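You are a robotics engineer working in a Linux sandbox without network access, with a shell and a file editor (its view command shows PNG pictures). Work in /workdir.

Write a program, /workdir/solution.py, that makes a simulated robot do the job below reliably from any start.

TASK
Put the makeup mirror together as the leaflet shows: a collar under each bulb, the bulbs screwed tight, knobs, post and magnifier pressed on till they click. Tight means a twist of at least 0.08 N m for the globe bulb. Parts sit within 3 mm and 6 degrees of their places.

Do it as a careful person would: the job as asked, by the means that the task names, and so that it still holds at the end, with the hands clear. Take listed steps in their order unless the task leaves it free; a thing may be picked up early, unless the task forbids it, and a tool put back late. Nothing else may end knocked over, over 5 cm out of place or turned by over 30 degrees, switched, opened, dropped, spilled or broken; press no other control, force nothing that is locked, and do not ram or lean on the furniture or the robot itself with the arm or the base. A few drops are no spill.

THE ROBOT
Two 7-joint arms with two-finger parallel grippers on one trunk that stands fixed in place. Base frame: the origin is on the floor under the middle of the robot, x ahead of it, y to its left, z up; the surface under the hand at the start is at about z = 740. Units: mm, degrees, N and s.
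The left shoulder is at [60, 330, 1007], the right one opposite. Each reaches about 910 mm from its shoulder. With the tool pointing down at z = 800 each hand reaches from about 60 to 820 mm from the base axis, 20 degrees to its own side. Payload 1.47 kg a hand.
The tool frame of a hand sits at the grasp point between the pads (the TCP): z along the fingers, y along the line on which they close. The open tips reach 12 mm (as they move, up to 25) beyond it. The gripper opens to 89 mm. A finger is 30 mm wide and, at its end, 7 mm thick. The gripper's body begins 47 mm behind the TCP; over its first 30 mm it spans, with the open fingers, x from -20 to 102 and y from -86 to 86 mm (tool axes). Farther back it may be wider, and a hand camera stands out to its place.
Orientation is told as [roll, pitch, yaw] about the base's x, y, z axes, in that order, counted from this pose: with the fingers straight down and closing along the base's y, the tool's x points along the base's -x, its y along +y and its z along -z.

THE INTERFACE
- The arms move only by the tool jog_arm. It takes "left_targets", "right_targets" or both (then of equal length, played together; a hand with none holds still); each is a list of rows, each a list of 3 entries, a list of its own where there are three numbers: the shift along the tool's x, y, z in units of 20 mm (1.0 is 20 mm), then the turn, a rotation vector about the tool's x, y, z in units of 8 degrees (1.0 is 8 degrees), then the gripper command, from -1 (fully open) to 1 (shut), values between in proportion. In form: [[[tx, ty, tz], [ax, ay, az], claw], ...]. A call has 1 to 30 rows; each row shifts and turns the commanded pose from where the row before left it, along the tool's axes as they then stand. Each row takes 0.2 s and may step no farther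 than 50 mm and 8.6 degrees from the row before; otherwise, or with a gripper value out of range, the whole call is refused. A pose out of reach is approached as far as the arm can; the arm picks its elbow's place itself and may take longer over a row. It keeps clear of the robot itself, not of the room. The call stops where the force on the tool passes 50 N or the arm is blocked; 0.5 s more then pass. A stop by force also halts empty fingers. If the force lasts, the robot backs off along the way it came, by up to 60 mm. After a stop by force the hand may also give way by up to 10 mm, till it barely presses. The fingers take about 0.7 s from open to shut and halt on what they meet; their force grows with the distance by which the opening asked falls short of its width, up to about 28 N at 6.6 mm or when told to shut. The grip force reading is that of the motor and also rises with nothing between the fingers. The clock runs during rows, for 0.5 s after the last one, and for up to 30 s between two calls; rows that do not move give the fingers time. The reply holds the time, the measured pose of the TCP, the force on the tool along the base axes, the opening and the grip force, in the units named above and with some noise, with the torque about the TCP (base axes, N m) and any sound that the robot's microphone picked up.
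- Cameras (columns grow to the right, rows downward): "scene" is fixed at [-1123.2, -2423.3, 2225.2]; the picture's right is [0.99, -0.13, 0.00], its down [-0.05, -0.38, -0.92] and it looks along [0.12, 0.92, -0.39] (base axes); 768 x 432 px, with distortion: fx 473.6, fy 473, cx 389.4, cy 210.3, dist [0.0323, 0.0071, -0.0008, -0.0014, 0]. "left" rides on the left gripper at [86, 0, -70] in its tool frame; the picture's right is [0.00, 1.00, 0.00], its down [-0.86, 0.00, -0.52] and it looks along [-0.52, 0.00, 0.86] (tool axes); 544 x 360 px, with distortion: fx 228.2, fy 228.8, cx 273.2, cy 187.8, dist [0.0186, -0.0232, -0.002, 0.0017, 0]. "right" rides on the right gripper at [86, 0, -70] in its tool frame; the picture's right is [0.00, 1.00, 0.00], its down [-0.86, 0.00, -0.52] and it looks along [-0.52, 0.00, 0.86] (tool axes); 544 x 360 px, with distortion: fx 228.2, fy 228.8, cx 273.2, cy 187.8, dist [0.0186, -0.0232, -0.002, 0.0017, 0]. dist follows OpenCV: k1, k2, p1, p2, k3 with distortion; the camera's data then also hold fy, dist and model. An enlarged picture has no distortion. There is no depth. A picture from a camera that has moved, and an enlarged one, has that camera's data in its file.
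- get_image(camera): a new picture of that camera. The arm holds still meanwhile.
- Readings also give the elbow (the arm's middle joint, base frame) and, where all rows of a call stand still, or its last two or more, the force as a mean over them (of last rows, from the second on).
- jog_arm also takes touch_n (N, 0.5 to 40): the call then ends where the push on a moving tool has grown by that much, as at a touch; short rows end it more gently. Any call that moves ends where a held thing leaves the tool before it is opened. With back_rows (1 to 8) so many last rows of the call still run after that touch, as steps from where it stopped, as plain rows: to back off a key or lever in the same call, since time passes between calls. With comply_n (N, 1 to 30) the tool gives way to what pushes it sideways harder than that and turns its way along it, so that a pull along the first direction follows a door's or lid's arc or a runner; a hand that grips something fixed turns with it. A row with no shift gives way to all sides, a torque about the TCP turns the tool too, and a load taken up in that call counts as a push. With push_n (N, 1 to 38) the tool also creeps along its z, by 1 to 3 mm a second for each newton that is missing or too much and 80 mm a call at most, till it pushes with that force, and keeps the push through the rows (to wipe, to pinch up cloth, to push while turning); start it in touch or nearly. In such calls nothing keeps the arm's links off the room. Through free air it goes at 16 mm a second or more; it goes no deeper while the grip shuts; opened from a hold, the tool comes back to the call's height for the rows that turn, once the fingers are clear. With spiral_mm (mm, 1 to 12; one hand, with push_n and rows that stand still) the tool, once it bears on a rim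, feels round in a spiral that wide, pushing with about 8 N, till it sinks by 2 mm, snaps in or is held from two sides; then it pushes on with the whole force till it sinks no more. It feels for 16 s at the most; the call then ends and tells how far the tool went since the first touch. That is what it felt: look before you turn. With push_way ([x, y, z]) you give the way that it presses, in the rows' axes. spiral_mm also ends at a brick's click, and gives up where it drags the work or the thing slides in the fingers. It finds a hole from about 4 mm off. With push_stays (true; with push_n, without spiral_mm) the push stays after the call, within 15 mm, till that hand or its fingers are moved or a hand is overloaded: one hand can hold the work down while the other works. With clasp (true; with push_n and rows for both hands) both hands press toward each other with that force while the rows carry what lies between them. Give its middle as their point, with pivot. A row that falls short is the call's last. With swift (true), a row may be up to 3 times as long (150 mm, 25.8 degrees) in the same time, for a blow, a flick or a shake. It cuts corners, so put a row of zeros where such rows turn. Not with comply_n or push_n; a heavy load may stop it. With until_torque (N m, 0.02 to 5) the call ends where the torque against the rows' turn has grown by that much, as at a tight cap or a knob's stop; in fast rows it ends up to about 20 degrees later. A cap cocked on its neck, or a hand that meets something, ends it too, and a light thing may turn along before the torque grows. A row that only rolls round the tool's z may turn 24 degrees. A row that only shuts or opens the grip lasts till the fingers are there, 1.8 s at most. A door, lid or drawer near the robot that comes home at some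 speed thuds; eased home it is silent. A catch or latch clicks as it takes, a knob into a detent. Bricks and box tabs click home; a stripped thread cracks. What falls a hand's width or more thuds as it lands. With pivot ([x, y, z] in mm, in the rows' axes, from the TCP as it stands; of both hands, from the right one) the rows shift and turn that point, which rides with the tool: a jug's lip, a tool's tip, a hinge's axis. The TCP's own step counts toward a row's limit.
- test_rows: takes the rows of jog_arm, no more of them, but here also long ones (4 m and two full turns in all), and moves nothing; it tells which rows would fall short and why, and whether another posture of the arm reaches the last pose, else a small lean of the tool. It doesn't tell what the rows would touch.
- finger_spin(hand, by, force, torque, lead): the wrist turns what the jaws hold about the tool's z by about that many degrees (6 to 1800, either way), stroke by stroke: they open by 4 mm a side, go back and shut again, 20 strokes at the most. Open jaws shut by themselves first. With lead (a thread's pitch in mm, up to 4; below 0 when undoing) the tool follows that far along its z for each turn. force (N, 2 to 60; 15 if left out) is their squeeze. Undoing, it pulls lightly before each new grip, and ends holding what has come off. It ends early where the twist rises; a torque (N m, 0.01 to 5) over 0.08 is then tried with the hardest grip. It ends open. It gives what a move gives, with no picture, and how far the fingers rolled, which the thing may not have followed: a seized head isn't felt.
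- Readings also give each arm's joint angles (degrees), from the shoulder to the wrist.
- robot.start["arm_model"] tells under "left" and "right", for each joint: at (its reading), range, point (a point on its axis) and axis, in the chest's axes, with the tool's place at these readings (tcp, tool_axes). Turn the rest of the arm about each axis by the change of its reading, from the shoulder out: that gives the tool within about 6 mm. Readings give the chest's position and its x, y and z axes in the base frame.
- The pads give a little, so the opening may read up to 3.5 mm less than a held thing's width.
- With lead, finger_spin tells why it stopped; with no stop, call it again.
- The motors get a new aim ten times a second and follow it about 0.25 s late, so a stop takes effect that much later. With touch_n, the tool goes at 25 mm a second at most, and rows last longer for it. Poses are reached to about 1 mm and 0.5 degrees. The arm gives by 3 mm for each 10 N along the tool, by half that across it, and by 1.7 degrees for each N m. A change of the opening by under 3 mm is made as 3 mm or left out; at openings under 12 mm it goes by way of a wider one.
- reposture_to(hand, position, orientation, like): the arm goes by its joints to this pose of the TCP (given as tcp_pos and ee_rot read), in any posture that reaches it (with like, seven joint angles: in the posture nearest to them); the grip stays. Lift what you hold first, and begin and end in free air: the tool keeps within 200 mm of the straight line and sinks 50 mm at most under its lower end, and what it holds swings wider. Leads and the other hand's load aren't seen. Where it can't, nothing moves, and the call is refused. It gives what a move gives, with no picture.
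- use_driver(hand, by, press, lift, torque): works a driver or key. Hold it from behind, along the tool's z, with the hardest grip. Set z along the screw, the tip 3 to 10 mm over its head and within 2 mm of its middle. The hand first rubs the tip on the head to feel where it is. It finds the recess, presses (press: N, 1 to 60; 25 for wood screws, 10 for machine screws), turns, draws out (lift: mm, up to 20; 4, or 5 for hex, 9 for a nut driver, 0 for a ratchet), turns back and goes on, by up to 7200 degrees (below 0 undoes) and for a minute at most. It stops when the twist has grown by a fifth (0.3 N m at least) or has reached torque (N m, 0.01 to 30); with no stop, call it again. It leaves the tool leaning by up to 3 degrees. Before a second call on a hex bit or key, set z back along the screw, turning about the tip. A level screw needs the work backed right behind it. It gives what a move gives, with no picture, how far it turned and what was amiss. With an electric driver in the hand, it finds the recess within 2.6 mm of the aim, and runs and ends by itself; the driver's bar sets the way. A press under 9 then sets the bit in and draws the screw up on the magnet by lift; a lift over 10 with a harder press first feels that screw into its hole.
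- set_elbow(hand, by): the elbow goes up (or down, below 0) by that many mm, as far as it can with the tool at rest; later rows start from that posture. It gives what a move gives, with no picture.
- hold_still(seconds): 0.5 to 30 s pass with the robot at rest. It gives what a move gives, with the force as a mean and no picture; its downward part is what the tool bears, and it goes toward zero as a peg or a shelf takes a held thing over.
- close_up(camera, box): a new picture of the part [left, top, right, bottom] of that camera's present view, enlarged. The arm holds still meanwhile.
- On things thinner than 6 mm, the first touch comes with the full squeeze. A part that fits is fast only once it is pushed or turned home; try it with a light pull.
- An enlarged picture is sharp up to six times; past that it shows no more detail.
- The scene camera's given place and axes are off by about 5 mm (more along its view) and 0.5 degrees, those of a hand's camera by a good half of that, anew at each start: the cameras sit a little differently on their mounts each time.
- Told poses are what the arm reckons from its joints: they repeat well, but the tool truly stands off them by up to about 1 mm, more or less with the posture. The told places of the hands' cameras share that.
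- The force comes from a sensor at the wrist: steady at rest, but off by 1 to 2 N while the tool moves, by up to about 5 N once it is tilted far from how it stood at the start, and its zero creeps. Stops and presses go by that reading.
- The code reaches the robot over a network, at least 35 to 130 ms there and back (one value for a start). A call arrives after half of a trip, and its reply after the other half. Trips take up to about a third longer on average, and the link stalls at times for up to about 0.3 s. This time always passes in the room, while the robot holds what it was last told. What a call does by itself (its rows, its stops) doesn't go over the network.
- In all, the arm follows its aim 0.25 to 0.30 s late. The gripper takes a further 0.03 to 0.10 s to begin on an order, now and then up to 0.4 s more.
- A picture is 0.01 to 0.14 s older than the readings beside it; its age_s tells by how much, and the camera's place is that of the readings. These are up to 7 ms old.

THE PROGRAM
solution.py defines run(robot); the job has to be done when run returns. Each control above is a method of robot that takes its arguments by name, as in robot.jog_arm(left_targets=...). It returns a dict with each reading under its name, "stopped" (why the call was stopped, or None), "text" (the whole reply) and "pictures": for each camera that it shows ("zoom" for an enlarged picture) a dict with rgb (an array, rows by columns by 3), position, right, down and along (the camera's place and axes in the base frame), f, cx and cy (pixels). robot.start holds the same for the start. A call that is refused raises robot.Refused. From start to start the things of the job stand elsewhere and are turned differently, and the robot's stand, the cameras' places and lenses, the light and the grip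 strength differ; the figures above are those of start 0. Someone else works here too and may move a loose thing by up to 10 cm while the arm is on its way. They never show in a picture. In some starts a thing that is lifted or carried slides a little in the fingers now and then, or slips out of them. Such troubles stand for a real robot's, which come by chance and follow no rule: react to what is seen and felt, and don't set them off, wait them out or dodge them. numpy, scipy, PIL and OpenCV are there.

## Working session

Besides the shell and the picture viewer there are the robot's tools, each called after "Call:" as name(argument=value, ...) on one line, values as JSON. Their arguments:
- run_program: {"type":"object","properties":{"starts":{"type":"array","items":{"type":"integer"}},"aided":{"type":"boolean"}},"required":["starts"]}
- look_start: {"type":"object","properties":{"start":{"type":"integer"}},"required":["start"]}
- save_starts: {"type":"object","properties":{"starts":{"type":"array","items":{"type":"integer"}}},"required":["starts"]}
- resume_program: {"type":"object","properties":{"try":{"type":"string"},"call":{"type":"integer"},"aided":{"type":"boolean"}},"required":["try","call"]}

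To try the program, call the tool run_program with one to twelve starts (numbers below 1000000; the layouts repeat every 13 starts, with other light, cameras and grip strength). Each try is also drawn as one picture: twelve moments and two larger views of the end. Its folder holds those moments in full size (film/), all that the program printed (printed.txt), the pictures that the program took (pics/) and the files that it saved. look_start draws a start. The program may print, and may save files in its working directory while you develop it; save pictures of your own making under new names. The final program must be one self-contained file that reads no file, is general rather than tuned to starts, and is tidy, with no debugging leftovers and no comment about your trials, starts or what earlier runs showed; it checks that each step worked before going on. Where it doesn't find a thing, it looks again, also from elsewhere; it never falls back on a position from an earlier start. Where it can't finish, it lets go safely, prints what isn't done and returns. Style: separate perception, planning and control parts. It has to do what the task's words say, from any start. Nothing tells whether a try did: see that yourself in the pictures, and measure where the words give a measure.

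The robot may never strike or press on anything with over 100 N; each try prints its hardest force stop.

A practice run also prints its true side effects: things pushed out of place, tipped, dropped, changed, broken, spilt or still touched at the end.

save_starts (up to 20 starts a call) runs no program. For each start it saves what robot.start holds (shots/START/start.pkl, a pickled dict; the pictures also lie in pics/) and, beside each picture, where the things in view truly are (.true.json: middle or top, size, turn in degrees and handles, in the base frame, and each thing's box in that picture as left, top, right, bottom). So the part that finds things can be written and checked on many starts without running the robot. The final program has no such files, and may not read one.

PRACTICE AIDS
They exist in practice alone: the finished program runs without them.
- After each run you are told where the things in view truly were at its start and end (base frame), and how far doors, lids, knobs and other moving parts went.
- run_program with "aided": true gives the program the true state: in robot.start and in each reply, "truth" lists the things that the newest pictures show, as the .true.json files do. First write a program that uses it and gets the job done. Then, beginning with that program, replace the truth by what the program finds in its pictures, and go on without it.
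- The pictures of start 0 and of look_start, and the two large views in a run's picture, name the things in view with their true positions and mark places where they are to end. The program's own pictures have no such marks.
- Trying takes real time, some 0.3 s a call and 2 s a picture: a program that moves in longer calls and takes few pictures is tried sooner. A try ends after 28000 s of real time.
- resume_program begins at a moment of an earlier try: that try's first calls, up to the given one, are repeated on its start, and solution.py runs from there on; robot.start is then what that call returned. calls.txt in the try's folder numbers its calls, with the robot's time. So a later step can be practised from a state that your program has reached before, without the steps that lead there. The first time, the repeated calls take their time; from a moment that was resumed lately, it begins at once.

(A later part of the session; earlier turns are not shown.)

```bash
cd /workdir/dev/src; cat 00_head.py 01_dbg.py 10_shapes.py 12_hand.py 14_things.py
```

```text
"""Put the makeup mirror together: collars, knobs, post, magnifier, bulbs.

The file has four parts: the geometry of the things and of the hand, the
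perception, the planning, and the control that carries the plans out.
Lengths are in mm, angles in degrees, forces in N, torques in N m.
"""
import math
from collections import Counter
from contextlib import contextmanager, suppress
from copy import copy
from dataclasses import dataclass, replace
from functools import cached_property, lru_cache
from itertools import islice, permutations

import cv2
import numpy as np
from scipy import ndimage
from scipy.spatial.transform import Rotation

UP = np.array([0., 0., 1.])
TOOL_DOWN = np.diag([-1., 1., -1.])
HANDS = ('left', 'right')


def unit(v):
    v = np.asarray(v, float)
    return v / np.maximum(np.linalg.norm(v, axis=-1, keepdims=True), 1e-12)


def turn(axis, degrees):
    return Rotation.from_rotvec(unit(axis) * math.radians(degrees)).as_matrix()


def angle(a, b):
    return math.degrees(math.acos(np.clip(unit(a) @ unit(b), -1, 1)))


def swing(a, b):
    """The smallest rotation that takes direction a to direction b."""
    axis = np.cross(a, b)
    return turn(axis if np.linalg.norm(axis) > 1e-9 else np.cross(a, [0.6, 0.8, 0.]), angle(a, b))


def about(axis, radians):
    """Rotation matrices about the base axis with this index, one for each angle."""
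    i, j = (axis + 1) % 3, (axis + 2) % 3
    R = np.zeros(np.shape(radians) + (3, 3))
    R[..., axis, axis] = 1
    R[..., i, i] = R[..., j, j] = np.cos(radians)
    R[..., j, i] = np.sin(radians)
    R[..., i, j] = -R[..., j, i]
    return R


def rotate(R, v):
    return (R @ np.asarray(v, float)[..., None])[..., 0]


def back(R):
    return np.swapaxes(R, -1, -2)


class Pose:
    """A rigid frame, or an array of them; `a @ b` chains frames and `a(points)` maps points out of a frame."""

    def __init__(self, p=(0, 0, 0), R=None):
        self.p = np.array(p, float)
        self.R = np.eye(3) if R is None else np.array(R, float)

    @staticmethod
    def along(p, axis):
        return Pose(p, swing(UP, axis))

    @staticmethod
    def stack(poses):
        return Pose([pose.p for pose in poses], [pose.R for pose in poses])

    @staticmethod
    def spins(degrees):
        return Pose(np.zeros((len(degrees), 3)), about(2, np.radians(degrees)))

    @property
    def axis(self):
        return self.R[..., 2]

    def __getitem__(self, index):
        return Pose(self.p[index], self.R[index])

    def __call__(self, points):
        return np.asarray(points, float) @ back(self.R) + (self.p if self.p.ndim == 1 else self.p[..., None, :])

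    def __matmul__(self, other):
        return Pose(rotate(self.R, other.p) + self.p, self.R @ other.R)

    def inverse(self):
        return Pose(-rotate(back(self.R), self.p), back(self.R))

    def shifted(self, by):
        return Pose(self.p + by, self.R)

    def turned(self, R, centre):
        return Pose(centre + R @ (self.p - centre), R @ self.R)

    def gap(self, other):
        """The distance and the angle to another frame."""
        cosine = ((self.R * other.R).sum((-1, -2)) - 1) / 2
        return np.linalg.norm(self.p - other.p, axis=-1), np.degrees(np.arccos(np.clip(cosine, -1, 1)))


import time, pickle, os  # DBG
np.set_printoptions(precision=2, suppress=True, linewidth=200)  # DBG
_T0 = time.time()  # DBG
QUIET = False  # DBG
def note(*a):  # DBG
    if not QUIET: open('log.txt', 'a').write('[%4.0f] ' % (time.time() - _T0) + ' '.join('%.2f' % x if isinstance(x, float) else str(x) for x in a) + '\n')  # DBG
# ------------------------------------------------------------------ geometry

class Turned:
    """A solid of revolution about z, given by its section (radius, height), counter-clockwise."""
    CELL = 0.1

    def __init__(self, section, smooth=()):
        self.section = np.array(section, float)
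        self.radius = self.section[:, 0].max()
        self.low, self.high = self.section[:, 1].min(), self.section[:, 1].max()
        self.middle = np.array([0, 0, (self.low + self.high) / 2])
        self.run = np.roll(self.section, -1, 0) - self.section
        self.normals = unit(self.run[:, ::-1] * [1, -1])
        self.smooth = smooth
        corners = np.round((self.section - [0, self.low]) / self.CELL).astype(np.int32)
        solid = cv2.fillPoly(np.zeros(corners.max(0)[::-1] + 2, np.uint8), [corners], 1)
        solid = np.hstack([solid[:, :0:-1], solid])
        self.solid = ndimage.binary_erosion(solid, iterations=2)[:, solid.shape[1] // 2:]

    def contains(self, points):
        row = np.round((points[..., 2] - self.low) / self.CELL).astype(int)
        col = np.round(np.hypot(points[..., 0], points[..., 1]) / self.CELL).astype(int)
        return self.solid[np.clip(row, 0, len(self.solid) - 1), np.minimum(col, self.solid.shape[1] - 1)]

    def hides(self, points, eye):
        """Whether the solid stands between each of the points and the eye."""
        rays = unit(eye - points)
        size = math.hypot(self.radius, (self.high - self.low) / 2)
        nearest = ((self.middle - points) * rays).sum(1)
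        steps = np.maximum(nearest[:, None] + np.linspace(-size, size, int(3 * size)), 0)
        return self.contains(points[:, None] + steps[..., None] * rays[:, None]).any(1)

    def contour(self, eye, spacing):
        """Points and tangents of the rims and limbs that an eye sees."""
        reach, bearing = math.hypot(eye[0], eye[1]), math.atan2(eye[1], eye[0])
        points, tangents = [], []
        for i, (r, h) in enumerate(self.section):
            if r > 0:
                a = bearing + np.linspace(0, 2 * np.pi, max(12, int(2 * np.pi * r / spacing)), endpoint=False)
                front = [nr * (reach * np.cos(a - bearing) - r) + nh * (eye[2] - h) > 0
                         for nr, nh in self.normals[[i - 1, i]]]
                a = a[front[0] ^ front[1] if i in self.smooth else front[0] | front[1]]
                points.append(np.c_[r * np.cos(a), r * np.sin(a), np.full(len(a), h)])
                tangents.append(np.c_[-np.sin(a), np.cos(a), np.zeros(len(a))])
            (nr, nh), (dr, dh) = self.normals[i], self.run[i]
            if nr > 0.05 and abs(r - nh * (eye[2] - h) / nr) < reach:
                count = max(1, round(math.hypot(dr, dh) / spacing))
                share = (np.arange(count) + 0.5) / count
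                for side in (1, -1):
                    a = bearing + side * math.acos((r - nh * (eye[2] - h) / nr) / reach)
                    line = np.array([dr * math.cos(a), dr * math.sin(a), dh])
                    points.append([r * math.cos(a), r * math.sin(a), h] + share[:, None] * line)
                    tangents.append(np.tile(unit(line), (count, 1)))
        points, tangents = np.vstack(points), np.vstack(tangents)
        seen = ~self.hides(points, eye)
        return points[seen], tangents[seen]

    def skin(self, spacing):
        """Points spread over the surface."""
        points = []
        for corner, run in zip(self.section, self.run):
            for r, h in corner + np.arange(0, 1, spacing / np.linalg.norm(run))[:, None] * run:
                a = np.linspace(0, 2 * np.pi, int(2 * np.pi * r / spacing) + 1, endpoint=False)
                points.append(np.c_[r * np.cos(a), r * np.sin(a), np.full(len(a), h)])
        return np.vstack(points)


class Wires:
    """Straight edges, each given by its two ends."""

    def __init__(self, segments):
        self.segments = np.array(segments, float)
        self.middle = self.segments.mean((0, 1))
        self.radius = np.linalg.norm(self.segments - self.middle, axis=-1).max()

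    def contour(self, eye, spacing):
        points, tangents = [], []
        for a, b in self.segments:
            count = max(2, int(min(np.linalg.norm(b - a), 60) / spacing))
            points.append(a + (b - a) * ((np.arange(count) + 0.5) / count)[:, None])
            tangents.append(np.tile(unit(b - a), (count, 1)))
        return np.vstack(points), np.vstack(tangents)


class Box:
    """A block between two corners."""

    def __init__(self, a, b):
        self.low, self.high = np.minimum(a, b).astype(float), np.maximum(a, b).astype(float)

    @staticmethod
    def slab(length, width, depth):
        """A block that hangs below the origin."""
        return Box([-length / 2, -width / 2, -depth], [length / 2, width / 2, 0])

    def contour(self, eye, spacing):
        """The edges of the faces that an eye sees."""
        ends, facing = np.array([self.low, self.high]), np.array([eye < self.low, eye > self.high])
        edges = []
        for i, j in (1, 2), (0, 2), (0, 1):
            for a, b in np.ndindex(2, 2):
                edge = ends.copy()
                edge[:, i], edge[:, j] = ends[a, i], ends[b, j]
                if facing[a, i] or facing[b, j]:
                    edges.append(edge)
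        return Wires(edges).contour(eye, spacing)

    def covers(self, points, margin=0.):
        return ((points[..., :2] >= self.low[:2] - margin) & (points[..., :2] <= self.high[:2] + margin)).all(-1)

    def hides(self, points, eye):
        rays = points - eye
        rays = np.where(np.abs(rays) < 1e-9, 1e-9, rays)
        a, b = (self.low - eye) / rays, (self.high - eye) / rays
        enter, leave = np.minimum(a, b).max(-1), np.maximum(a, b).min(-1)
        return (enter < leave) & (enter < 0.99)

    def skin(self, spacing, faces=1):
        """Points spread over the surface, or with faces=2 along the edges."""
        ticks = [np.linspace(a, b, math.ceil((b - a) / spacing) + 1) for a, b in zip(self.low, self.high)]
        points = np.stack(np.meshgrid(*ticks), -1).reshape(-1, 3)
        return points[((points == self.low) | (points == self.high)).sum(1) >= faces]


class Group:
    """Shapes that stand at fixed offsets from one another."""

    def __init__(self, members):
        self.members = [(shape, np.array(offset, float)) for shape, offset in members]

    def contour(self, eye, spacing):
        found = [(shape.contour(eye - offset, spacing), offset) for shape, offset in self.members]
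        return np.vstack([c[0] + offset for c, offset in found]), np.vstack([c[1] for c, _ in found])


def ring(radius, height=0., sides=36):
    a = np.linspace(0, 2 * np.pi, sides + 1)
    corners = np.c_[radius * np.cos(a), radius * np.sin(a), np.full(sides + 1, height)]
    return Wires(np.stack([corners[:-1], corners[1:]], 1))


OPEN = 89.
HAND_BODY = [Box([-22, -52, -80], [26, 52, -46]), Box([-38, -52, -155], [38, 52, -80]),
             Box([-56, -19, -122], [-30, 19, -78]), Box([-40, -40, -215], [40, 40, -155]),
             Box([38, -12, -132], [95, 12, -92]), Box([78, -15, -96], [108, 15, -64])]


def tip_depth(opening):
    """How far the finger tips reach beyond the tool point."""
    return np.interp(opening, [0, 8, 27, 36, 44, 53, 67, 89], [24.4, 25.3, 25.1, 24.6, 23.7, 22.5, 19.7, 12.5])


def finger_boxes(opening):
    """Boxes (tool axes) that cover the tips, the fingers and their links, in pairs."""
    half, tip = opening / 2, tip_depth(opening)
    right = [([-16.5, half - 0.5, tip - 43], [16.5, half + 8, tip + 0.5]),
             ([-16.5, half, tip - 60], [16.5, half + 14, tip - 8]),
             ([-19, half - 4, tip - 100], [19, half + 30, tip - 38])]
    return [Box(*np.array(corners) * [1, side, 1]) for corners in right for side in (1, -1)]


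@lru_cache(maxsize=None)
def hand_points(opening):
    """Points that outline the hand: the corners of the tips, the fingers, and the rest."""
    boxes = finger_boxes(opening)
    knuckles = Box([-19, -opening / 2 - 50, -85], [19, opening / 2 + 50, tip_depth(opening) - 62])
    corners = np.vstack([box.skin(100) for box in boxes[:2]])
    fingers = np.vstack([box.skin(4.5, faces=2) for box in boxes[:4]])
    rest = np.vstack([box.skin(17) for box in boxes[4:] + [knuckles] + HAND_BODY])
    return corners, fingers[fingers[:, 2] > tip_depth(opening) - 42], rest


FINGER_EDGES = Wires([np.array(edge) * [1, side, 1] for side in (1, -1) for edge in (
    [(-10.7, 44.45, 10.9), (13.3, 44.45, 10.9)], [(-14.2, 44.45, 6.9), (-14.2, 44.45, -13.1)],
    [(16.3, 47.45, 9.8), (16.3, 50.45, 9.8)], [(16.3, 51.45, 7.8), (16.3, 51.45, -4.2)])])

COLLAR = Turned([(12.7, 0), (17.2, 0), (18, 0.8), (18, 12.2), (17.2, 13), (12.7, 13), (11.2, 11.5), (11.2, 1.5)])
KNOB = Turned([(0, 0), (11.9, 0), (11.9, 15.1), (11.1, 15.9), (0, 15.9)])
POST = Turned([(0, 0), (5, 0), (6, 1), (6, 10), (9, 10), (9, 26), (4, 26), (4, 33), (3, 34), (0, 34)])
MAGNIFIER = Turned([(0, 0), (16, 0), (16, 9.8), (26, 9.8), (27, 10.8), (27, 19), (26, 20), (24.2, 20), (0, 20)],
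                   smooth=(2, 3, 4, 5, 6))
BULB = Turned([(0, 0), (3.5, 0), (6, 2), (6, 15), (9.2, 16), (13.1, 24.8), (17.2, 28.8), (20, 35), (20, 46.6),
               (17, 53.7), (12, 58.4), (5.5, 60.8), (0, 61.3)], smooth=(1, 2, 4, 5, 6, 7, 8, 9, 10, 11))
SOCKET = Turned([(7.2, 1), (8.2, 0), (11, 0), (11, 13), (10, 14), (8.6, 14), (7.2, 12.6)], smooth=(0, 1))
SHAFT = Turned([(0, 0), (3, 0), (3, 9.1), (2.1, 10), (0, 10)])

TABLE_Z, MAT_Z, HOLDER_Z, TRAY_Z, FACE_Z = 740., 749., 763., 767., 775.
MAT, TRAY, HOLDER = Box.slab(784, 336, 9), Box.slab(200, 132, 18), Box.slab(36, 36, 14)
FRAME, GLASS = Box.slab(304, 260, 26), Box([-88, -62, -1], [88, 118, 0])
SOCKETS = [(x, y, 0) for x in (-120, 120) for y in (-82, 0, 82)]
SHAFTS = [(-62, -102, 0), (62, -102, 0)]
POST_HOLE = (0, -96, 0)
FITTINGS = [(SOCKET, at) for at in SOCKETS] + [(SHAFT, at) for at in SHAFTS]
HOLE = ring(7)
BULB_LEAD, BULB_TURNS, TIGHT = 2.5, 6, 0.08     # the thread's pitch, the most turns to give, the twist asked for


@dataclass(eq=False)
class Kind:
    """One sort of part. Its shape stands on the origin, the way it sits in the finished mirror."""
    name: str
    shape: Turned
    waist: float    # the height at which it is gripped
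    width: float    # its width there
    depths: list    # how far beyond the waist the finger tips may reach, the firmest grip first
    rests: list     # how it rests on a flat top: (tilt, height of the waist)
    perches: list   # the same for the other ways in which it may be found
    seats: list     # its places in the mirror's frame
    meets: float    # how far above its place it first meets the mirror
    holds: float    # how far above its place it may be let go


COLLARS = Kind('collar', COLLAR, 6.5, 36, [4.2, 2.5, 1, -0.3], [(0, 6.5), (90, 18)], [(30, 15)], SOCKETS, 14, 4)
KNOBS = Kind('knob', KNOB, 8, 24, [5.7, 4, 2, 0], [(0, 8), (90, 12)], [(25, 12)], SHAFTS, 10, 4)
POSTS = Kind('post', POST, 18, 18, [5.7, 4, 2, 0], [(0, 18), (90, 9)], [(0, 22)],
             [np.add(POST_HOLE, (0, 0, -10))], 10, 5)
MAGNIFIERS = Kind('magnifier', MAGNIFIER, 15, 54, [9, 6, 3], [(0, 15)], [(25, 19)],
                  [np.add(POST_HOLE, (0, 0, 16))], 8, 4)
BULBS = Kind('bulb', BULB, 41, 40, [11, 7, 4], [(70, 20), (90, 20)], [(0, 27), (0, 41)],
             np.add(SOCKETS, (0, 0, 0.5)), 13.5, 10)
LEAFLET_ORDER = [COLLARS, KNOBS, POSTS, MAGNIFIERS, BULBS]


@dataclass(eq=False)
class Thing:
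    kind: Kind
    pose: Pose

    @property
    def waist(self):
        return self.pose([0, 0, self.kind.waist])


@dataclass(eq=False)
class Seat:
    """One place in the mirror, the part that stands in it, and whether that part is fast."""
    kind: Kind
    at: np.ndarray
    below: 'Seat' = None    # the seat that has to be finished first
    thing: Thing = None
    done: bool = False
    setbacks: int = 0


def resting(kind, waist, axis):
    """The pose of a part from the place of its waist and the direction of its axis."""
    return Pose.along(waist - kind.waist * unit(axis), axis)


def leaning(tilt, heading):
    """The direction that leans from the vertical by `tilt` toward `heading`."""
    return turn(UP, heading) @ turn([0, 1, 0], tilt) @ UP
```

```bash
cd /workdir/dev/src; cat 30_kinematics.py 32_space.py 34_planner.py
```

```text
# ------------------------------------------------------------------ planning

class Kinematics:
    """Closed-form kinematics of one arm; its joints turn about z, y, z, y, z, y, z in turn."""
    LAST_JOINT = np.radians(np.arange(-168, 169, 8.))

    def __init__(self, model, chest):
        R, shift, points, axes = np.eye(3), np.zeros(3), [], []
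        for point, axis, reading in zip(np.array(model['point']), np.array(model['axis']), model['at']):
            points.append(R @ point + shift)
            axes.append(R @ axis)
            undo = turn(axis, -reading)
            shift, R = shift + R @ (point - undo @ point), R @ undo
        flat = np.array([1., 0., 1.])
        self.shoulder = points[1] + chest
        self.upper, self.fore = (points[3] - points[1]) * flat, (points[5] - points[3]) * flat
        self.hand = (R @ model['tcp'] + shift - points[5]) * flat
        self.flange = np.round(R @ np.array(model['tool_axes']).T)
        self.sign = np.round(np.sum(axes, 1))
        self.low, self.high = np.array(model['range'], float).T

    def forward(self, joints):
        """The tool's pose, the elbow and the wrist."""
        a = np.moveaxis(np.radians(joints * self.sign), -1, 0)
        upper = about(2, a[0]) @ about(1, a[1]) @ about(2, a[2])
        fore = upper @ about(1, a[3])
        hand = fore @ about(2, a[4]) @ about(1, a[5])
        elbow = self.shoulder + upper @ self.upper
        wrist = elbow + fore @ self.fore
        return Pose(wrist + hand @ self.hand, hand @ about(2, a[6]) @ self.flange), elbow, wrist

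    def postures(self, tools):
        """Postures for an array of tool poses, indexed (pose, choice): joints (NaN if none), elbows and wrists."""
        hand = (tools.R @ self.flange.T)[:, None] @ about(2, -self.LAST_JOINT)
        wrist = tools.p[:, None] - hand @ self.hand
        span = wrist - self.shoulder
        upper, fore = np.linalg.norm(self.upper), np.linalg.norm(self.fore)
        straight = math.atan2(*self.upper[::2]) - math.atan2(*self.fore[::2])
        joints, elbows = [], []
        with np.errstate(invalid='ignore'):
            a4 = straight + np.arccos(((span * span).sum(-1) - upper ** 2 - fore ** 2) / (2 * upper * fore))
            in_fore, in_hand = about(1, -a4) @ self.upper + self.fore, rotate(back(hand), span)
            bend = np.arccos(in_fore[..., 2] / np.hypot(in_hand[..., 0], in_hand[..., 2]))
            for side in (1, -1):
                a6 = side * bend - np.arctan2(in_hand[..., 0], in_hand[..., 2])
                R = hand @ about(1, -a6)
                d = rotate(back(R), span) * np.sign(in_fore[..., :1])
                a5 = np.arctan2(-d[..., 1], d[..., 0])
                R = R @ about(2, -a5) @ about(1, -a4)
                s = np.where(R[..., 2, 0] > 0, -1, 1)
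                a1, a3 = np.arctan2(s * R[..., 1, 2], s * R[..., 0, 2]), np.arctan2(s * R[..., 2, 1], -s * R[..., 2, 0])
                a2, a7 = s * np.arccos(np.clip(R[..., 2, 2], -1, 1)), np.broadcast_to(self.LAST_JOINT, a1.shape)
                joints.append(np.stack([a1, a2, a3, a4, a5, a6, a7], -1))
                elbows.append(self.shoulder + R @ self.upper)
        joints = (np.degrees(np.concatenate(joints, 1)) * self.sign + 180) % 360 - 180
        return joints, np.concatenate(elbows, 1), np.concatenate([wrist, wrist], 1)

    def strain(self, joints):
        """How awkward postures are: near a limit, twisted or stretched. Infinite where they can't be used."""
        room = np.minimum(joints - self.low, self.high - joints)
        cost = (np.maximum(0, 22 - room) ** 2).sum(-1) / 150 + (np.maximum(0, 62 - joints[..., 3]) / 12) ** 2
        cost += ((joints[..., [0, 2, 4]] / [140, 60, 80]) ** 2).sum(-1)
        return np.where((room.min(-1) > 5) & (joints[..., 3] > 38), cost, np.inf)


class Space:
    """The heights of all that stands round the robot, widened by several margins."""
    GRID = Grid(1., (-50, -880), (1020, 800))
    MARGINS = {6: 0., 3: 0.5, 1: 1.6, 0: 5.}     # what it costs if the fingers keep no more than this to the side
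    BODY, LINK = 9, 70

    def __init__(self, scene, shoulders, without=None):
        self.heights = scene.room.copy()
        for shoulder in shoulders:
            self.add(Box([-65, -65, 0], [65, 65, 40]), Pose(shoulder))
        for shape, pose in scene.solids(without):
            self.add(shape, pose)
        self.widened = {m: cv2.dilate(self.heights, self.GRID.disc(m)) for m in (*self.MARGINS, self.BODY)}
        self.widened[self.LINK] = cv2.dilate(self.heights, np.ones((2 * self.LINK - 15,) * 2, np.uint8))

    def add(self, shape, pose):
        if isinstance(shape, Box):
            top = pose(shape.skin(1e4))
            corners = cv2.convexHull(np.stack(self.GRID.index(top)[::-1], -1).astype(np.int32))
            covered = cv2.fillConvexPoly(np.zeros_like(self.heights), corners, float(pose.p[2] + shape.high[2]))
            np.maximum(self.heights, covered, out=self.heights)
        else:
            skin = pose(shape.skin(0.7))
            np.maximum.at(self.heights, self.GRID.index(skin), skin[:, 2])

    def clearance(self, points, margin):
        """How far each set of points stays above whatever lies within the margin of them."""
        return (points[..., 2] - self.widened[margin][self.GRID.index(points)]).min(-1)

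    def hand_cost(self, tools, opening):
        """The risk of having the hand at each of these poses; infinite where it would touch something."""
        corners, fingers, rest = hand_points(round(opening))
        cost = np.full(len(tools.p), np.inf)
        fit = np.flatnonzero(self.clearance(tools(corners), 0) > 0.8)
        fit = fit[self.clearance(tools[fit](rest), self.BODY) > 5]
        points = tools[fit](fingers)
        for margin, risk in reversed(self.MARGINS.items()):
            clear = self.clearance(points, margin) > 0.8
            fit, points = fit[clear], points[clear]
            cost[fit] = risk
        return cost

    def links_cost(self, elbows, wrists):
        """The risk of having the elbow, forearm and wrist there."""
        points = np.nan_to_num(np.stack([elbows, (elbows + wrists) / 2, wrists], -2))
        clearance = self.clearance(points, self.LINK) - self.LINK
        return np.where(clearance > 0, np.maximum(0, 1 - clearance / 40), np.inf)


SPINS = np.arange(0, 360, 15)
HOVER = 55.
FORWARD = turn(UP, 180) @ TOOL_DOWN
PARKING = {'left': Pose([270, 260, 1080], FORWARD), 'right': Pose([270, -300, 1080], FORWARD)}


@dataclass
class Move:
    """A pose for a hand to work at, and the posture in which the arm hovers over it."""
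    hand: str
    tool: Pose
    joints: np.ndarray
    opening: float
    cost: float


@dataclass
class Ratings:
    """The cost of each (place, grip, spin) for one hand."""
    hand: str
    tools: Pose
    cost: np.ndarray
    joints: np.ndarray
    openings: np.ndarray

    def move(self, index):
        return Move(self.hand, self.tools[index], self.joints[index], self.openings[index], self.cost[index])

    def best(self, place, grip):
        return self.move((place, grip, self.cost[place, grip].argmin()))


@dataclass
class Leg:
    """One carry: which thing is taken how, and where it is put."""
    cost: float = np.inf
    thing: Thing = None
    grip: Pose = None
    take: Move = None
    goal: Pose = None
    put: Move = None
    final: bool = False


def pitched(pitch, skew=0):
    """How a part is turned in the hand: upright at pitch 0, its foot toward the camera above 0."""
    return turn([0, 1, 0], pitch) @ turn([1, 0, 0], 180 + skew)


@lru_cache(maxsize=None)
def grips_of(kind):
    """The poses in the hand at which a part may be held, and the risk of each."""
    tip = tip_depth(kind.width)
    patch = np.array([(x, 0, z) for x in (-3, 0, 3) for z in np.linspace(-5, 5, 11)])
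    grips, risks = [], []
    for pitch in range(-120, 121, 10):
        for skew in (0, -20, 20, -35, 35) if kind is BULBS and abs(pitch) > 30 else (0,):
            for rank, depth in enumerate(kind.depths):
                for aside in (0, -5, 5) if kind is BULBS else (0, -9, 9):
                    waist = Pose([aside, 0, tip - depth], pitched(pitch, skew))
                    contact = waist(patch)
                    cover = np.mean((contact[:, 2] < tip) & (np.abs(contact[:, 0]) < 15))
                    hidden = kind in (BULBS, POSTS) and pitch < -5
                    if cover > 0.45:
                        grips.append(waist @ Pose([0, 0, -kind.waist]))
                        risks.append(2.5 * (1 - cover) + 0.25 * rank + 0.04 * abs(aside) + abs(skew) / 15 + hidden)
    return Pose.stack(grips), np.array(risks)


def levelled(pose):
    """The same place and axis, spun so that the y axis is level."""
    side = np.cross(UP, pose.axis)
    side = unit(side if np.linalg.norm(side) > 0.05 else np.cross(pose.axis, [1., 0., 0.]))
    return Pose(pose.p, np.c_[np.cross(side, pose.axis), side, pose.axis])


def approach(tools):
    """The steepest way along which open fingers pass a part on both sides."""
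    closing = tools.R[..., 1]
    return unit(UP - closing * closing[..., 2:])


def aligned(tool, grip, goal):
    """The pose nearest to `tool` that brings a part held at `grip` to the goal."""
    part = tool @ grip
    return tool.turned(swing(part.axis, goal.axis), part.p).shifted(goal.p - part.p)


class Planner:
    """Chooses hands, grips, postures and ways."""
    RESTAGING = 3.

    def __init__(self, scene, kinematics):
        self.scene, self.kinematics = scene, kinematics
        self.failures = []

    def space(self, without=None):
        return Space(self.scene, [k.shoulder for k in self.kinematics.values()], without)

    def postures(self, space, hand, tools, lift=0.):
        """For each tool pose the least cost of the arm, there and lifted, and the lifted posture."""
        kinematics = self.kinematics[hand]
        joints, elbows, wrists = kinematics.postures(tools)
        cost = kinematics.strain(joints) + space.links_cost(elbows, wrists)
        if lift:
            joints = kinematics.postures(tools.shifted(lift * UP))[0]
            cost = np.maximum(cost, kinematics.strain(joints))
        parked = PARKING[HANDS[hand == 'left']].p
        cost[np.linalg.norm((wrists - parked) * [1, 1, 0.3], axis=-1) < 230] = np.inf
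        best = np.arange(len(cost)), cost.argmin(1)
        return cost[best], joints[best]

    def rate(self, space, hand, places, grips, width, slacks=((14, 0.), (7, 0.8))):
        """Rate the hand holding a part at each place, with each grip and at each spin about the part's axis."""
        frames = Pose.stack([levelled(place) for place in places])[:, None, None] @ Pose.spins(SPINS)
        tools = frames @ grips.inverse()[None, :, None]
        tilt = np.degrees(np.arccos(np.clip(-tools.R[..., 2, 2], -1, 1)))
        roll = np.degrees(np.arcsin(np.abs(np.clip(tools.R[..., 2, 1], -1, 1))))
        reach = np.linalg.norm(tools.p - 247 * tools.axis - self.kinematics[hand].shoulder, axis=-1)
        cost = np.where((tilt < 68) & (roll < 32) & (reach < 725), (tilt / 35) ** 2 + (roll / 14) ** 2, np.inf)
        joints, openings = np.zeros(cost.shape + (7,)), np.zeros(cost.shape)
        live = np.isfinite(cost)
        cost[live] += 0.4 * space.hand_cost(tools[live], width)
        live = np.isfinite(cost)
        risks = np.array([space.hand_cost(tools[live], width + slack) + extra for slack, extra in slacks])
        cost[live] += risks.min(0)
        openings[live] = width + np.array(slacks)[risks.argmin(0), 0]
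        live = np.isfinite(cost) & (roll > 6)
        cost[live] += space.hand_cost(tools[live].shifted(20 * approach(tools[live])), width + slacks[-1][0])
        live = np.isfinite(cost)
        strain, joints[live] = self.postures(space, hand, tools[live], HOVER)
        cost[live] += 0.5 * strain
        for failed_hand, failed in self.failures:
            distance, turned = tools.gap(failed)
            cost += 2.5 * ((distance < 40) & (turned < 25) & (failed_hand == hand))
        return Ratings(hand, tools, cost, joints, openings)

    def rate_seat(self, space, hand, kind, seat, grips):
        """Rate putting a part in its seat, which the fingers need not follow quite to the end."""
        ratings = self.rate(space, hand, [seat.shifted(kind.holds * UP), seat], grips, kind.width)
        ratings.cost[0] += 0.6
        return ratings

    def carry(self, kind, seat, things):
        """The best first leg of bringing one of these things to a seat."""
        grips, risks = grips_of(kind)
        offers = []
        for thing in things:
            space = self.space(without=thing)
            for hand in HANDS:
                takes = self.rate(space, hand, [thing.pose], grips, kind.width)
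                offers.append((thing, hand, grips, takes.cost[0].min(-1) + risks, takes))
        return self.choose(kind, seat, offers)

    def carry_on(self, thing, hand, grip, seat):
        """The best place for a thing that is held already."""
        return self.choose(thing.kind, seat, [(thing, hand, Pose.stack([grip]), np.zeros(1), None)])

    def choose(self, kind, seat, offers):
        """Go straight to the seat if that is easy; else weigh it against setting the thing down on the way."""
        space = self.space()
        grips, risks = grips_of(kind)
        ends = {hand: self.rate_seat(space, hand, kind, seat, grips) for hand in HANDS}
        best = Leg()
        for thing, hand, held, costs, takes in offers:
            puts = ends[hand] if takes else self.rate_seat(space, hand, kind, seat, held)
            totals = costs + puts.cost.min(-1)
            depth, i = np.unravel_index(totals.argmin(), totals.shape)
            if totals[depth, i] < best.cost:
                best = Leg(totals[depth, i], thing, held[i], takes and takes.best(0, i), seat, puts.best(depth, i), True)
        offers = sorted((offer for offer in offers if np.isfinite(offer[3].min())), key=lambda offer: offer[3].min())
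        for rank, rest in enumerate(kind.rests):
            places = self.rest_places(space, kind, *rest)
            if not offers or not places or best.cost < offers[0][3].min() + self.RESTAGING + 2.5 + 2 * rank:
                continue
            onward = np.full(len(places), np.inf)
            for hand, puts in ends.items():
                costs = puts.cost.min((0, 2)) + risks
                few = self.few(grips, costs)
                rated = self.rate(space, hand, places, grips[few], kind.width).cost.min(-1) + costs[few]
                onward = np.minimum(onward, rated.min(1) + self.RESTAGING + 2 * rank)
            for thing, hand, held, costs, takes in offers[:2]:
                few = self.few(held, costs)
                puts = self.rate(space, hand, places, held[few], kind.width)
                totals = puts.cost.min(-1) + costs[few] + onward[:, None]
                place, j = np.unravel_index(totals.argmin(), totals.shape)
                if totals[place, j] < best.cost:
                    best = Leg(totals[place, j], thing, held[few[j]], takes and takes.best(0, few[j]),
                               places[place], puts.best(place, j))
        return best

    def set_down(self, thing, hand, grip):
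        """The easiest place on the table for a thing that is held."""
        space, best = self.space(), Leg()
        places = [place for rest in thing.kind.rests for place in self.rest_places(space, thing.kind, *rest)]
        if places:
            puts = self.rate(space, hand, places, Pose.stack([grip]), thing.kind.width)
            i = puts.cost.min(-1).argmin()
            best = Leg(puts.cost.min(), thing, grip, None, places[i], puts.best(i, 0))
        return best

    @staticmethod
    def few(grips, costs):
        """The cheapest grip of each of the cheapest few pitches."""
        order = np.argsort(costs)
        first = np.unique(np.round(grips.axis[order], 2) + 0., axis=0, return_index=True)[1]
        return order[np.sort(first)[:7]]

    def rest_places(self, space, kind, tilt, height):
        """Poses on free, flat table at which a part can be set down and taken again."""
        xy = np.mgrid[300:720:20, -400:400:20].reshape(2, -1).T
        spots = np.c_[xy, self.scene.floor(np.c_[xy, np.zeros(len(xy))])]
        disc = np.array([r * leaning(90, a) for r in (0, 15, 30, 45, 60) for a in range(0, 360, 20)])
        around = spots[:, None] + disc
        free = (np.abs(space.widened[6][space.GRID.index(around)] - spots[:, 2:]) < 1).all(1) & (spots[:, 2] <= MAT_Z)
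        free &= self.scene.table.covers(self.scene.mat.inverse()(around)).all(1)
        chosen = []
        for spot in sorted(spots[free], key=lambda s: math.hypot(s[0] - 420, s[1])):
            if len(chosen) < 8 and all(np.linalg.norm(spot - other) > 70 for other in chosen):
                chosen.append(spot)
        return [resting(kind, spot + height * UP, leaning(tilt, heading))
                for spot in chosen for heading in range(0, 360 if tilt else 1, 30)]

    def press(self, thing):
        """How to press on the top of a part with the tips of the shut fingers."""
        pitches = np.arange(-30, 31, 10)
        tips = Pose.stack([Pose([15 * np.sign(pitch), 0, tip_depth(0)], pitched(pitch)) for pitch in pitches])
        top, space = thing.pose @ Pose([0, 0, thing.kind.shape.high]), self.space(without=thing)
        moves = []
        for hand in HANDS:
            ratings = self.rate(space, hand, [top.shifted(4 * UP)], tips, 0, slacks=((0, 0.),))
            ratings.cost += np.abs(pitches)[:, None] / 8
            moves += [ratings.best(0, i) for i in range(len(pitches))]
        move = min(moves, key=lambda m: m.cost)
        return replace(move, tool=move.tool.shifted(-4 * UP))

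    def screw(self, bulb, seat):
        """Where to grip a bulb, were it seated, for clockwise strokes; and how long a stroke is."""
        waist = Pose([0, 0, tip_depth(BULBS.width) - BULBS.depths[0]])
        grips = Pose.stack([waist @ Pose(R=pitched(pitch)) @ Pose([0, 0, -BULBS.waist]) for pitch in range(-40, 41, 10)])
        space, best, stroke = self.space(without=bulb), Move(None, None, None, 0, np.inf), 0
        for hand in HANDS:
            ratings = self.rate(space, hand, [seat], grips, BULBS.width, slacks=((12, 0.),))
            cost, joints = ratings.cost[0], ratings.joints[0, ..., 3:]
            smooth = np.abs(np.roll(joints, 1, 1) - joints).max(-1) < 60
            for steps in 11, 8, 6, 4, 2:
                passed = np.array([np.roll(cost, i, 1) for i in range(steps + 1)])
                totals = (passed.mean(0) + passed.max(0)) / 2 + 8 / steps
                totals[~np.all([np.roll(smooth, i, 1) for i in range(steps)], 0)] = np.inf
                grip, spin = np.unravel_index(totals.argmin(), totals.shape)
                if totals[grip, spin] < best.cost:
                    best = replace(ratings.move((0, grip, spin)), cost=totals[grip, spin])
                    stroke = steps * SPINS[1]
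        return best, stroke

    def look(self, hand, mount, eye, target):
        """A pose at which the hand's camera is at `eye` and looks at the target."""
        headings, tools = np.array([0, -30, 30, -60, 60, -90, 90]), []
        for heading in headings:
            R = turn(UP, heading) @ FORWARD
            R = swing(R @ mount.axis, np.subtract(target, eye)) @ R
            tools.append(Pose(eye - R @ mount.p, R))
        tools, space = Pose.stack(tools), self.space()
        cost, joints = self.postures(space, hand, tools)
        cost += np.abs(headings) / 15 + space.hand_cost(tools, OPEN)
        return Move(hand, tools[cost.argmin()], joints[cost.argmin()], OPEN, cost.min())

    def reach(self, hand, tool):
        """The move that brings the open hand to a pose in free air."""
        tools, space = Pose.stack([tool]), self.space()
        cost, joints = self.postures(space, hand, tools)
        return Move(hand, tool, joints[0], OPEN, cost[0] + space.hand_cost(tools, OPEN)[0])

    def routes(self, hand, start, end, body):
        """Free ways between two postures, shortest first, as the postures to pass; `body` outlines the hand."""
        kinematics, space = self.kinematics[hand], self.space()
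        stops = []
        for joints in start, end:
            tool = kinematics.forward(joints)[0]
            inward = unit((kinematics.shoulder - tool.p) * [1, 1, 0])
            for rise, back_off in (60, 0), (140, 40), (230, 120):
                options = kinematics.postures(Pose.stack([tool.shifted(rise * UP + back_off * inward)]))[0][0]
                change = np.abs(options - joints).sum(1) / 30 + kinematics.strain(options)
                stops += [options[np.nanargmin(change)]] if np.isfinite(change).any() else []
        homes = Pose.stack([Pose([x, kinematics.shoulder[1] * share, 1020], FORWARD)
                            for x, share in ((450, 0.4), (350, 0.7))])
        stops += [joints for cost, joints in zip(*self.postures(space, hand, homes)) if np.isfinite(cost)]
        stops = [start, end] + stops

        @lru_cache(maxsize=None)
        def free(a, b):
            steps = 6 + int(np.abs(stops[a] - stops[b]).max() / 2)
            tools, elbows, wrists = kinematics.forward(np.linspace(stops[a], stops[b], steps))
            room = np.minimum(space.clearance(tools(body), space.BODY), 18)
            links = np.isfinite(space.links_cost(elbows, wrists))
            stray = np.linalg.norm(tools.p - np.linspace(tools.p[0], tools.p[-1], steps), axis=1)
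            return (room.min() >= min(room[0], room[-1]) - 2 and (links.all() or not links[0]) and
                    stray.max() < 170 and tools.p[:, 2].min() > tools.p[[0, -1], 2].min() - 40)

        ways = [(0, *via, 1) for count in range(4) for via in permutations(range(2, len(stops)), count)]
        for way in sorted(ways, key=lambda w: sum(np.abs(stops[a] - stops[b]).max() + 30 for a, b in zip(w, w[1:]))):
            if all(free(a, b) for a, b in zip(way, way[1:])):
                yield [stops[i] for i in way[1:-1]]
```

```bash
cd /workdir/dev/src; cat 40_arm.py
```

```text
# ------------------------------------------------------------------- control

class Trouble(Exception):
    """A step that didn't turn out as planned."""


def expect(condition, complaint):
    if not condition:
        raise Trouble(complaint)


class Body:
    """The robot, its latest readings and the number of clicks that it has heard."""

    def __init__(self, robot):
        self.robot, self.readings, self.clicks = robot, robot.start, 0

    def call(self, control, **arguments):
        reply = getattr(self.robot, control)(**arguments)
        if 'left_tcp_pos' in reply:
            self.readings = reply
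        heard = ' '.join(line for line in reply['text'].splitlines() if line.startswith('heard'))
        self.clicks += 'snap' in heard or 'click' in heard
        if heard: note('  HEARD', heard)  # DBG
        if reply.get('stopped') and not any(w in reply['stopped'] for w in ('changed by as much', 'torque grew')): note('  STOPPED', control, reply['stopped'][:200])  # DBG
        self.calls = getattr(self, 'calls', 0) + 1  # DBG
        if 'truth' in reply: self.truth = reply['truth']  # DBG
        return reply


@dataclass
class Load:
    """A part in the hand, where it sits there, and how it was taken."""
    thing: Thing
    grip: Pose
    take: Move


class Arm:
    """One arm with its gripper."""

    def __init__(self, body, hand, planner):
        self.body, self.hand, self.planner = body, hand, planner
        self.claw, self.load = -1., None

    def reading(self, name):
        return np.array(self.body.readings[f'{self.hand}_{name}'], float)

    @property
    def tool(self):
        turned = Rotation.from_euler('xyz', self.reading('ee_rot'), degrees=True)
        return Pose(self.reading('tcp_pos'), turned.as_matrix() @ TOOL_DOWN)

    @property
    def opening(self):
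        return float(self.reading('gripper_width'))

    @property
    def part(self):
        return self.tool @ self.load.grip

    @property
    def held(self):
        """What the hand holds, as a list of (shape, pose)."""
        return [(self.load.thing.kind.shape, self.part)] if self.load else []

    def send(self, rows, **options):
        """Play rows; tells why they were stopped, if they were."""
        for i in range(0, len(rows), 30):
            stopped = self.body.call('jog_arm', **{f'{self.hand}_targets': rows[i:i + 30]}, **options)['stopped']
            if stopped:
                return stopped
        return None

    def stay(self, rows, **options):
        return self.send([[[0, 0, 0], [0, 0, 0], self.claw]] * rows, **options)

    def jog(self, *path, step=20., **options):
        """Go in straight lines through these poses."""
        rows, here = [], self.tool
        for pose in path:
            way = here.inverse() @ pose
            spin = Rotation.from_matrix(way.R).as_rotvec(degrees=True)
            count = max(1, math.ceil(np.linalg.norm(way.p) / step), math.ceil(np.linalg.norm(spin) / 8.3))
            for i in range(count):
                shift = Rotation.from_rotvec(-spin * i / count, degrees=True).apply(way.p / count)
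                rows.append([(shift / 20).tolist(), (spin / count / 8).tolist(), self.claw])
            here = pose
        return self.send(rows, **options)

    def set_opening(self, opening):
        claw = float(np.clip(1 - 2 * opening / OPEN, -1, 1))
        if claw != self.claw:
            self.claw = claw
            self.stay(1)

    def settle(self, tool, tolerance, point=(0, 0, 20)):
        """Correct the pose till a point of the hand is within the tolerance of where it should be."""
        for _ in range(3):
            error = np.linalg.norm((self.tool(point) - tool(point)) * [1, 1, 0.5])
            if error < tolerance and self.tool.gap(tool)[1] < 1:
                return
            expect(error < 6 and not self.jog(tool), 'the hand does not get to its place')

    def feel(self, *path, force=3., step=1.5):
        """Go slowly through these poses; True if a touch ends that early."""
        return bool(self.jog(*path, step=step, touch_n=force))

    def lower(self, *path):
        """Go through these poses, where nothing should be in the way."""
        for _ in range(3):
            if not self.feel(*path, force=4.5, step=4.):
                return
            path = [pose for pose in path[:-1] if pose.p[2] < self.tool.p[2]] + [path[-1]]
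        raise Trouble('something is in the way')

    def push(self, force, way, idle):
        """Press along a direction while giving way sideways; `idle` is the force that is read in free air."""
        way = unit(way)
        self.stay(6, push_n=float(np.clip(force - idle @ way, 1, 38)), push_way=(self.tool.R.T @ way).tolist(),
                  comply_n=float(2 + np.linalg.norm(np.cross(idle, way))))
        note('  push', force, self.tool.p, self.reading('ee_rot'), 'F', self.reading('contact_force'), 'idle', idle)  # DBG

    def rise(self, height=HOVER):
        self.jog(self.tool.shifted(height * UP))

    @contextmanager
    def retreating(self, opening=None):
        """Whatever happens in the block, the hand rises after it, having first opened if that is asked."""
        level = self.tool.p[2]
        try:
            yield
        finally:
            if opening:
                self.set_opening(opening)
            self.rise(level - self.tool.p[2])

    def outline(self):
        """Points on the hand and on what it holds."""
        points = list(hand_points(round(self.opening)))
        if self.load:
            points.append(self.load.grip(self.load.thing.kind.shape.skin(5)))
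        return np.vstack(points)

    def reposture(self, tool, joints):
        """One move by the joints; False if the robot refuses it."""
        angles = Rotation.from_matrix(tool.R @ TOOL_DOWN).as_euler('xyz', degrees=True)
        try:
            reply = self.body.call('reposture_to', hand=self.hand, position=tool.p.tolist(),
                                   orientation=angles.tolist(), like=joints.tolist())
        except self.body.robot.Refused:
            import sys; note('  REFUSED', str(sys.exc_info()[1])[:200], tool.p, joints)  # DBG
            return False
        expect(not reply['stopped'], 'the arm was stopped on its way')
        return True

    def travel(self, tool, joints):
        """Go to a pose and posture by a free way."""
        forward = self.planner.kinematics[self.hand].forward
        for attempt in range(8):
            routes = self.planner.routes(self.hand, self.reading('joint angles'), joints, self.outline())
            via = next(islice(routes, attempt, None), None)
            expect(via is not None, 'there is no free way')
            if all(self.reposture(forward(stop)[0], stop) for stop in via) and self.reposture(tool, joints):
                self.body.call('hold_still', seconds=0.5)
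                note('  travel', self.hand, len(via), tool.p, 'err', self.tool.gap(tool)[0], np.abs(self.reading('joint angles') - joints).max())  # DBG
                return
        raise Trouble('the arm finds no way')


class Eye:
    """The camera on one hand."""
    FINGER_BOXES = ([130, 215, 250, 295], [297, 215, 417, 295])

    def __init__(self, arm):
        self.arm = arm
        if 'arm_model' not in arm.body.robot.start: arm.body.robot.start.setdefault('pictures', {})[arm.hand] = self.take('get_image')  # DBG
        picture = arm.body.robot.start['pictures'][arm.hand]
        self.told = self.mount = arm.tool.inverse() @ camera_pose(picture)
        self.lens, self.certainty = self.view(picture), 0.

    def take(self, control, **arguments):
        pictures = self.arm.body.call(control, camera=self.arm.hand, **arguments)['pictures']
        return pictures['zoom' if arguments else self.arm.hand]

    def view(self, picture):
        return View(picture, self.told, self.mount, self.arm.opening, self.arm.hand)

    def outlook(self):
        """A view that tells what a picture would show now."""
        return self.lens.placed(self.arm.tool, self.mount, self.arm.opening)

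    def calibrate(self):
        """Measure how the camera sits on the hand, unless that is known well. The fingers must be wide open."""
        if self.certainty < 0.6:
            fit = find_mount([self.view(self.take('close_up', box=box)) for box in self.FINGER_BOXES])
            note('calibrate', self.arm.hand, fit.score, fit.pose.p)  # DBG
            if fit.score > max(self.certainty, 0.3):
                self.mount, self.certainty = fit.pose, fit.score

    def zoom(self, point, radius):
        """An enlarged view of what lies within the radius of a point."""
        outlook = self.outlook()
        size = np.array([outlook.width, outlook.height])
        pixel = outlook.project(point)
        half = np.clip(radius * outlook.scale(point), 30, 170) * size / size[1]
        middle = np.clip(pixel, half, size - half)
        return self.view(self.take('close_up', box=np.r_[middle - half, middle + half].round().astype(int).tolist()))
```

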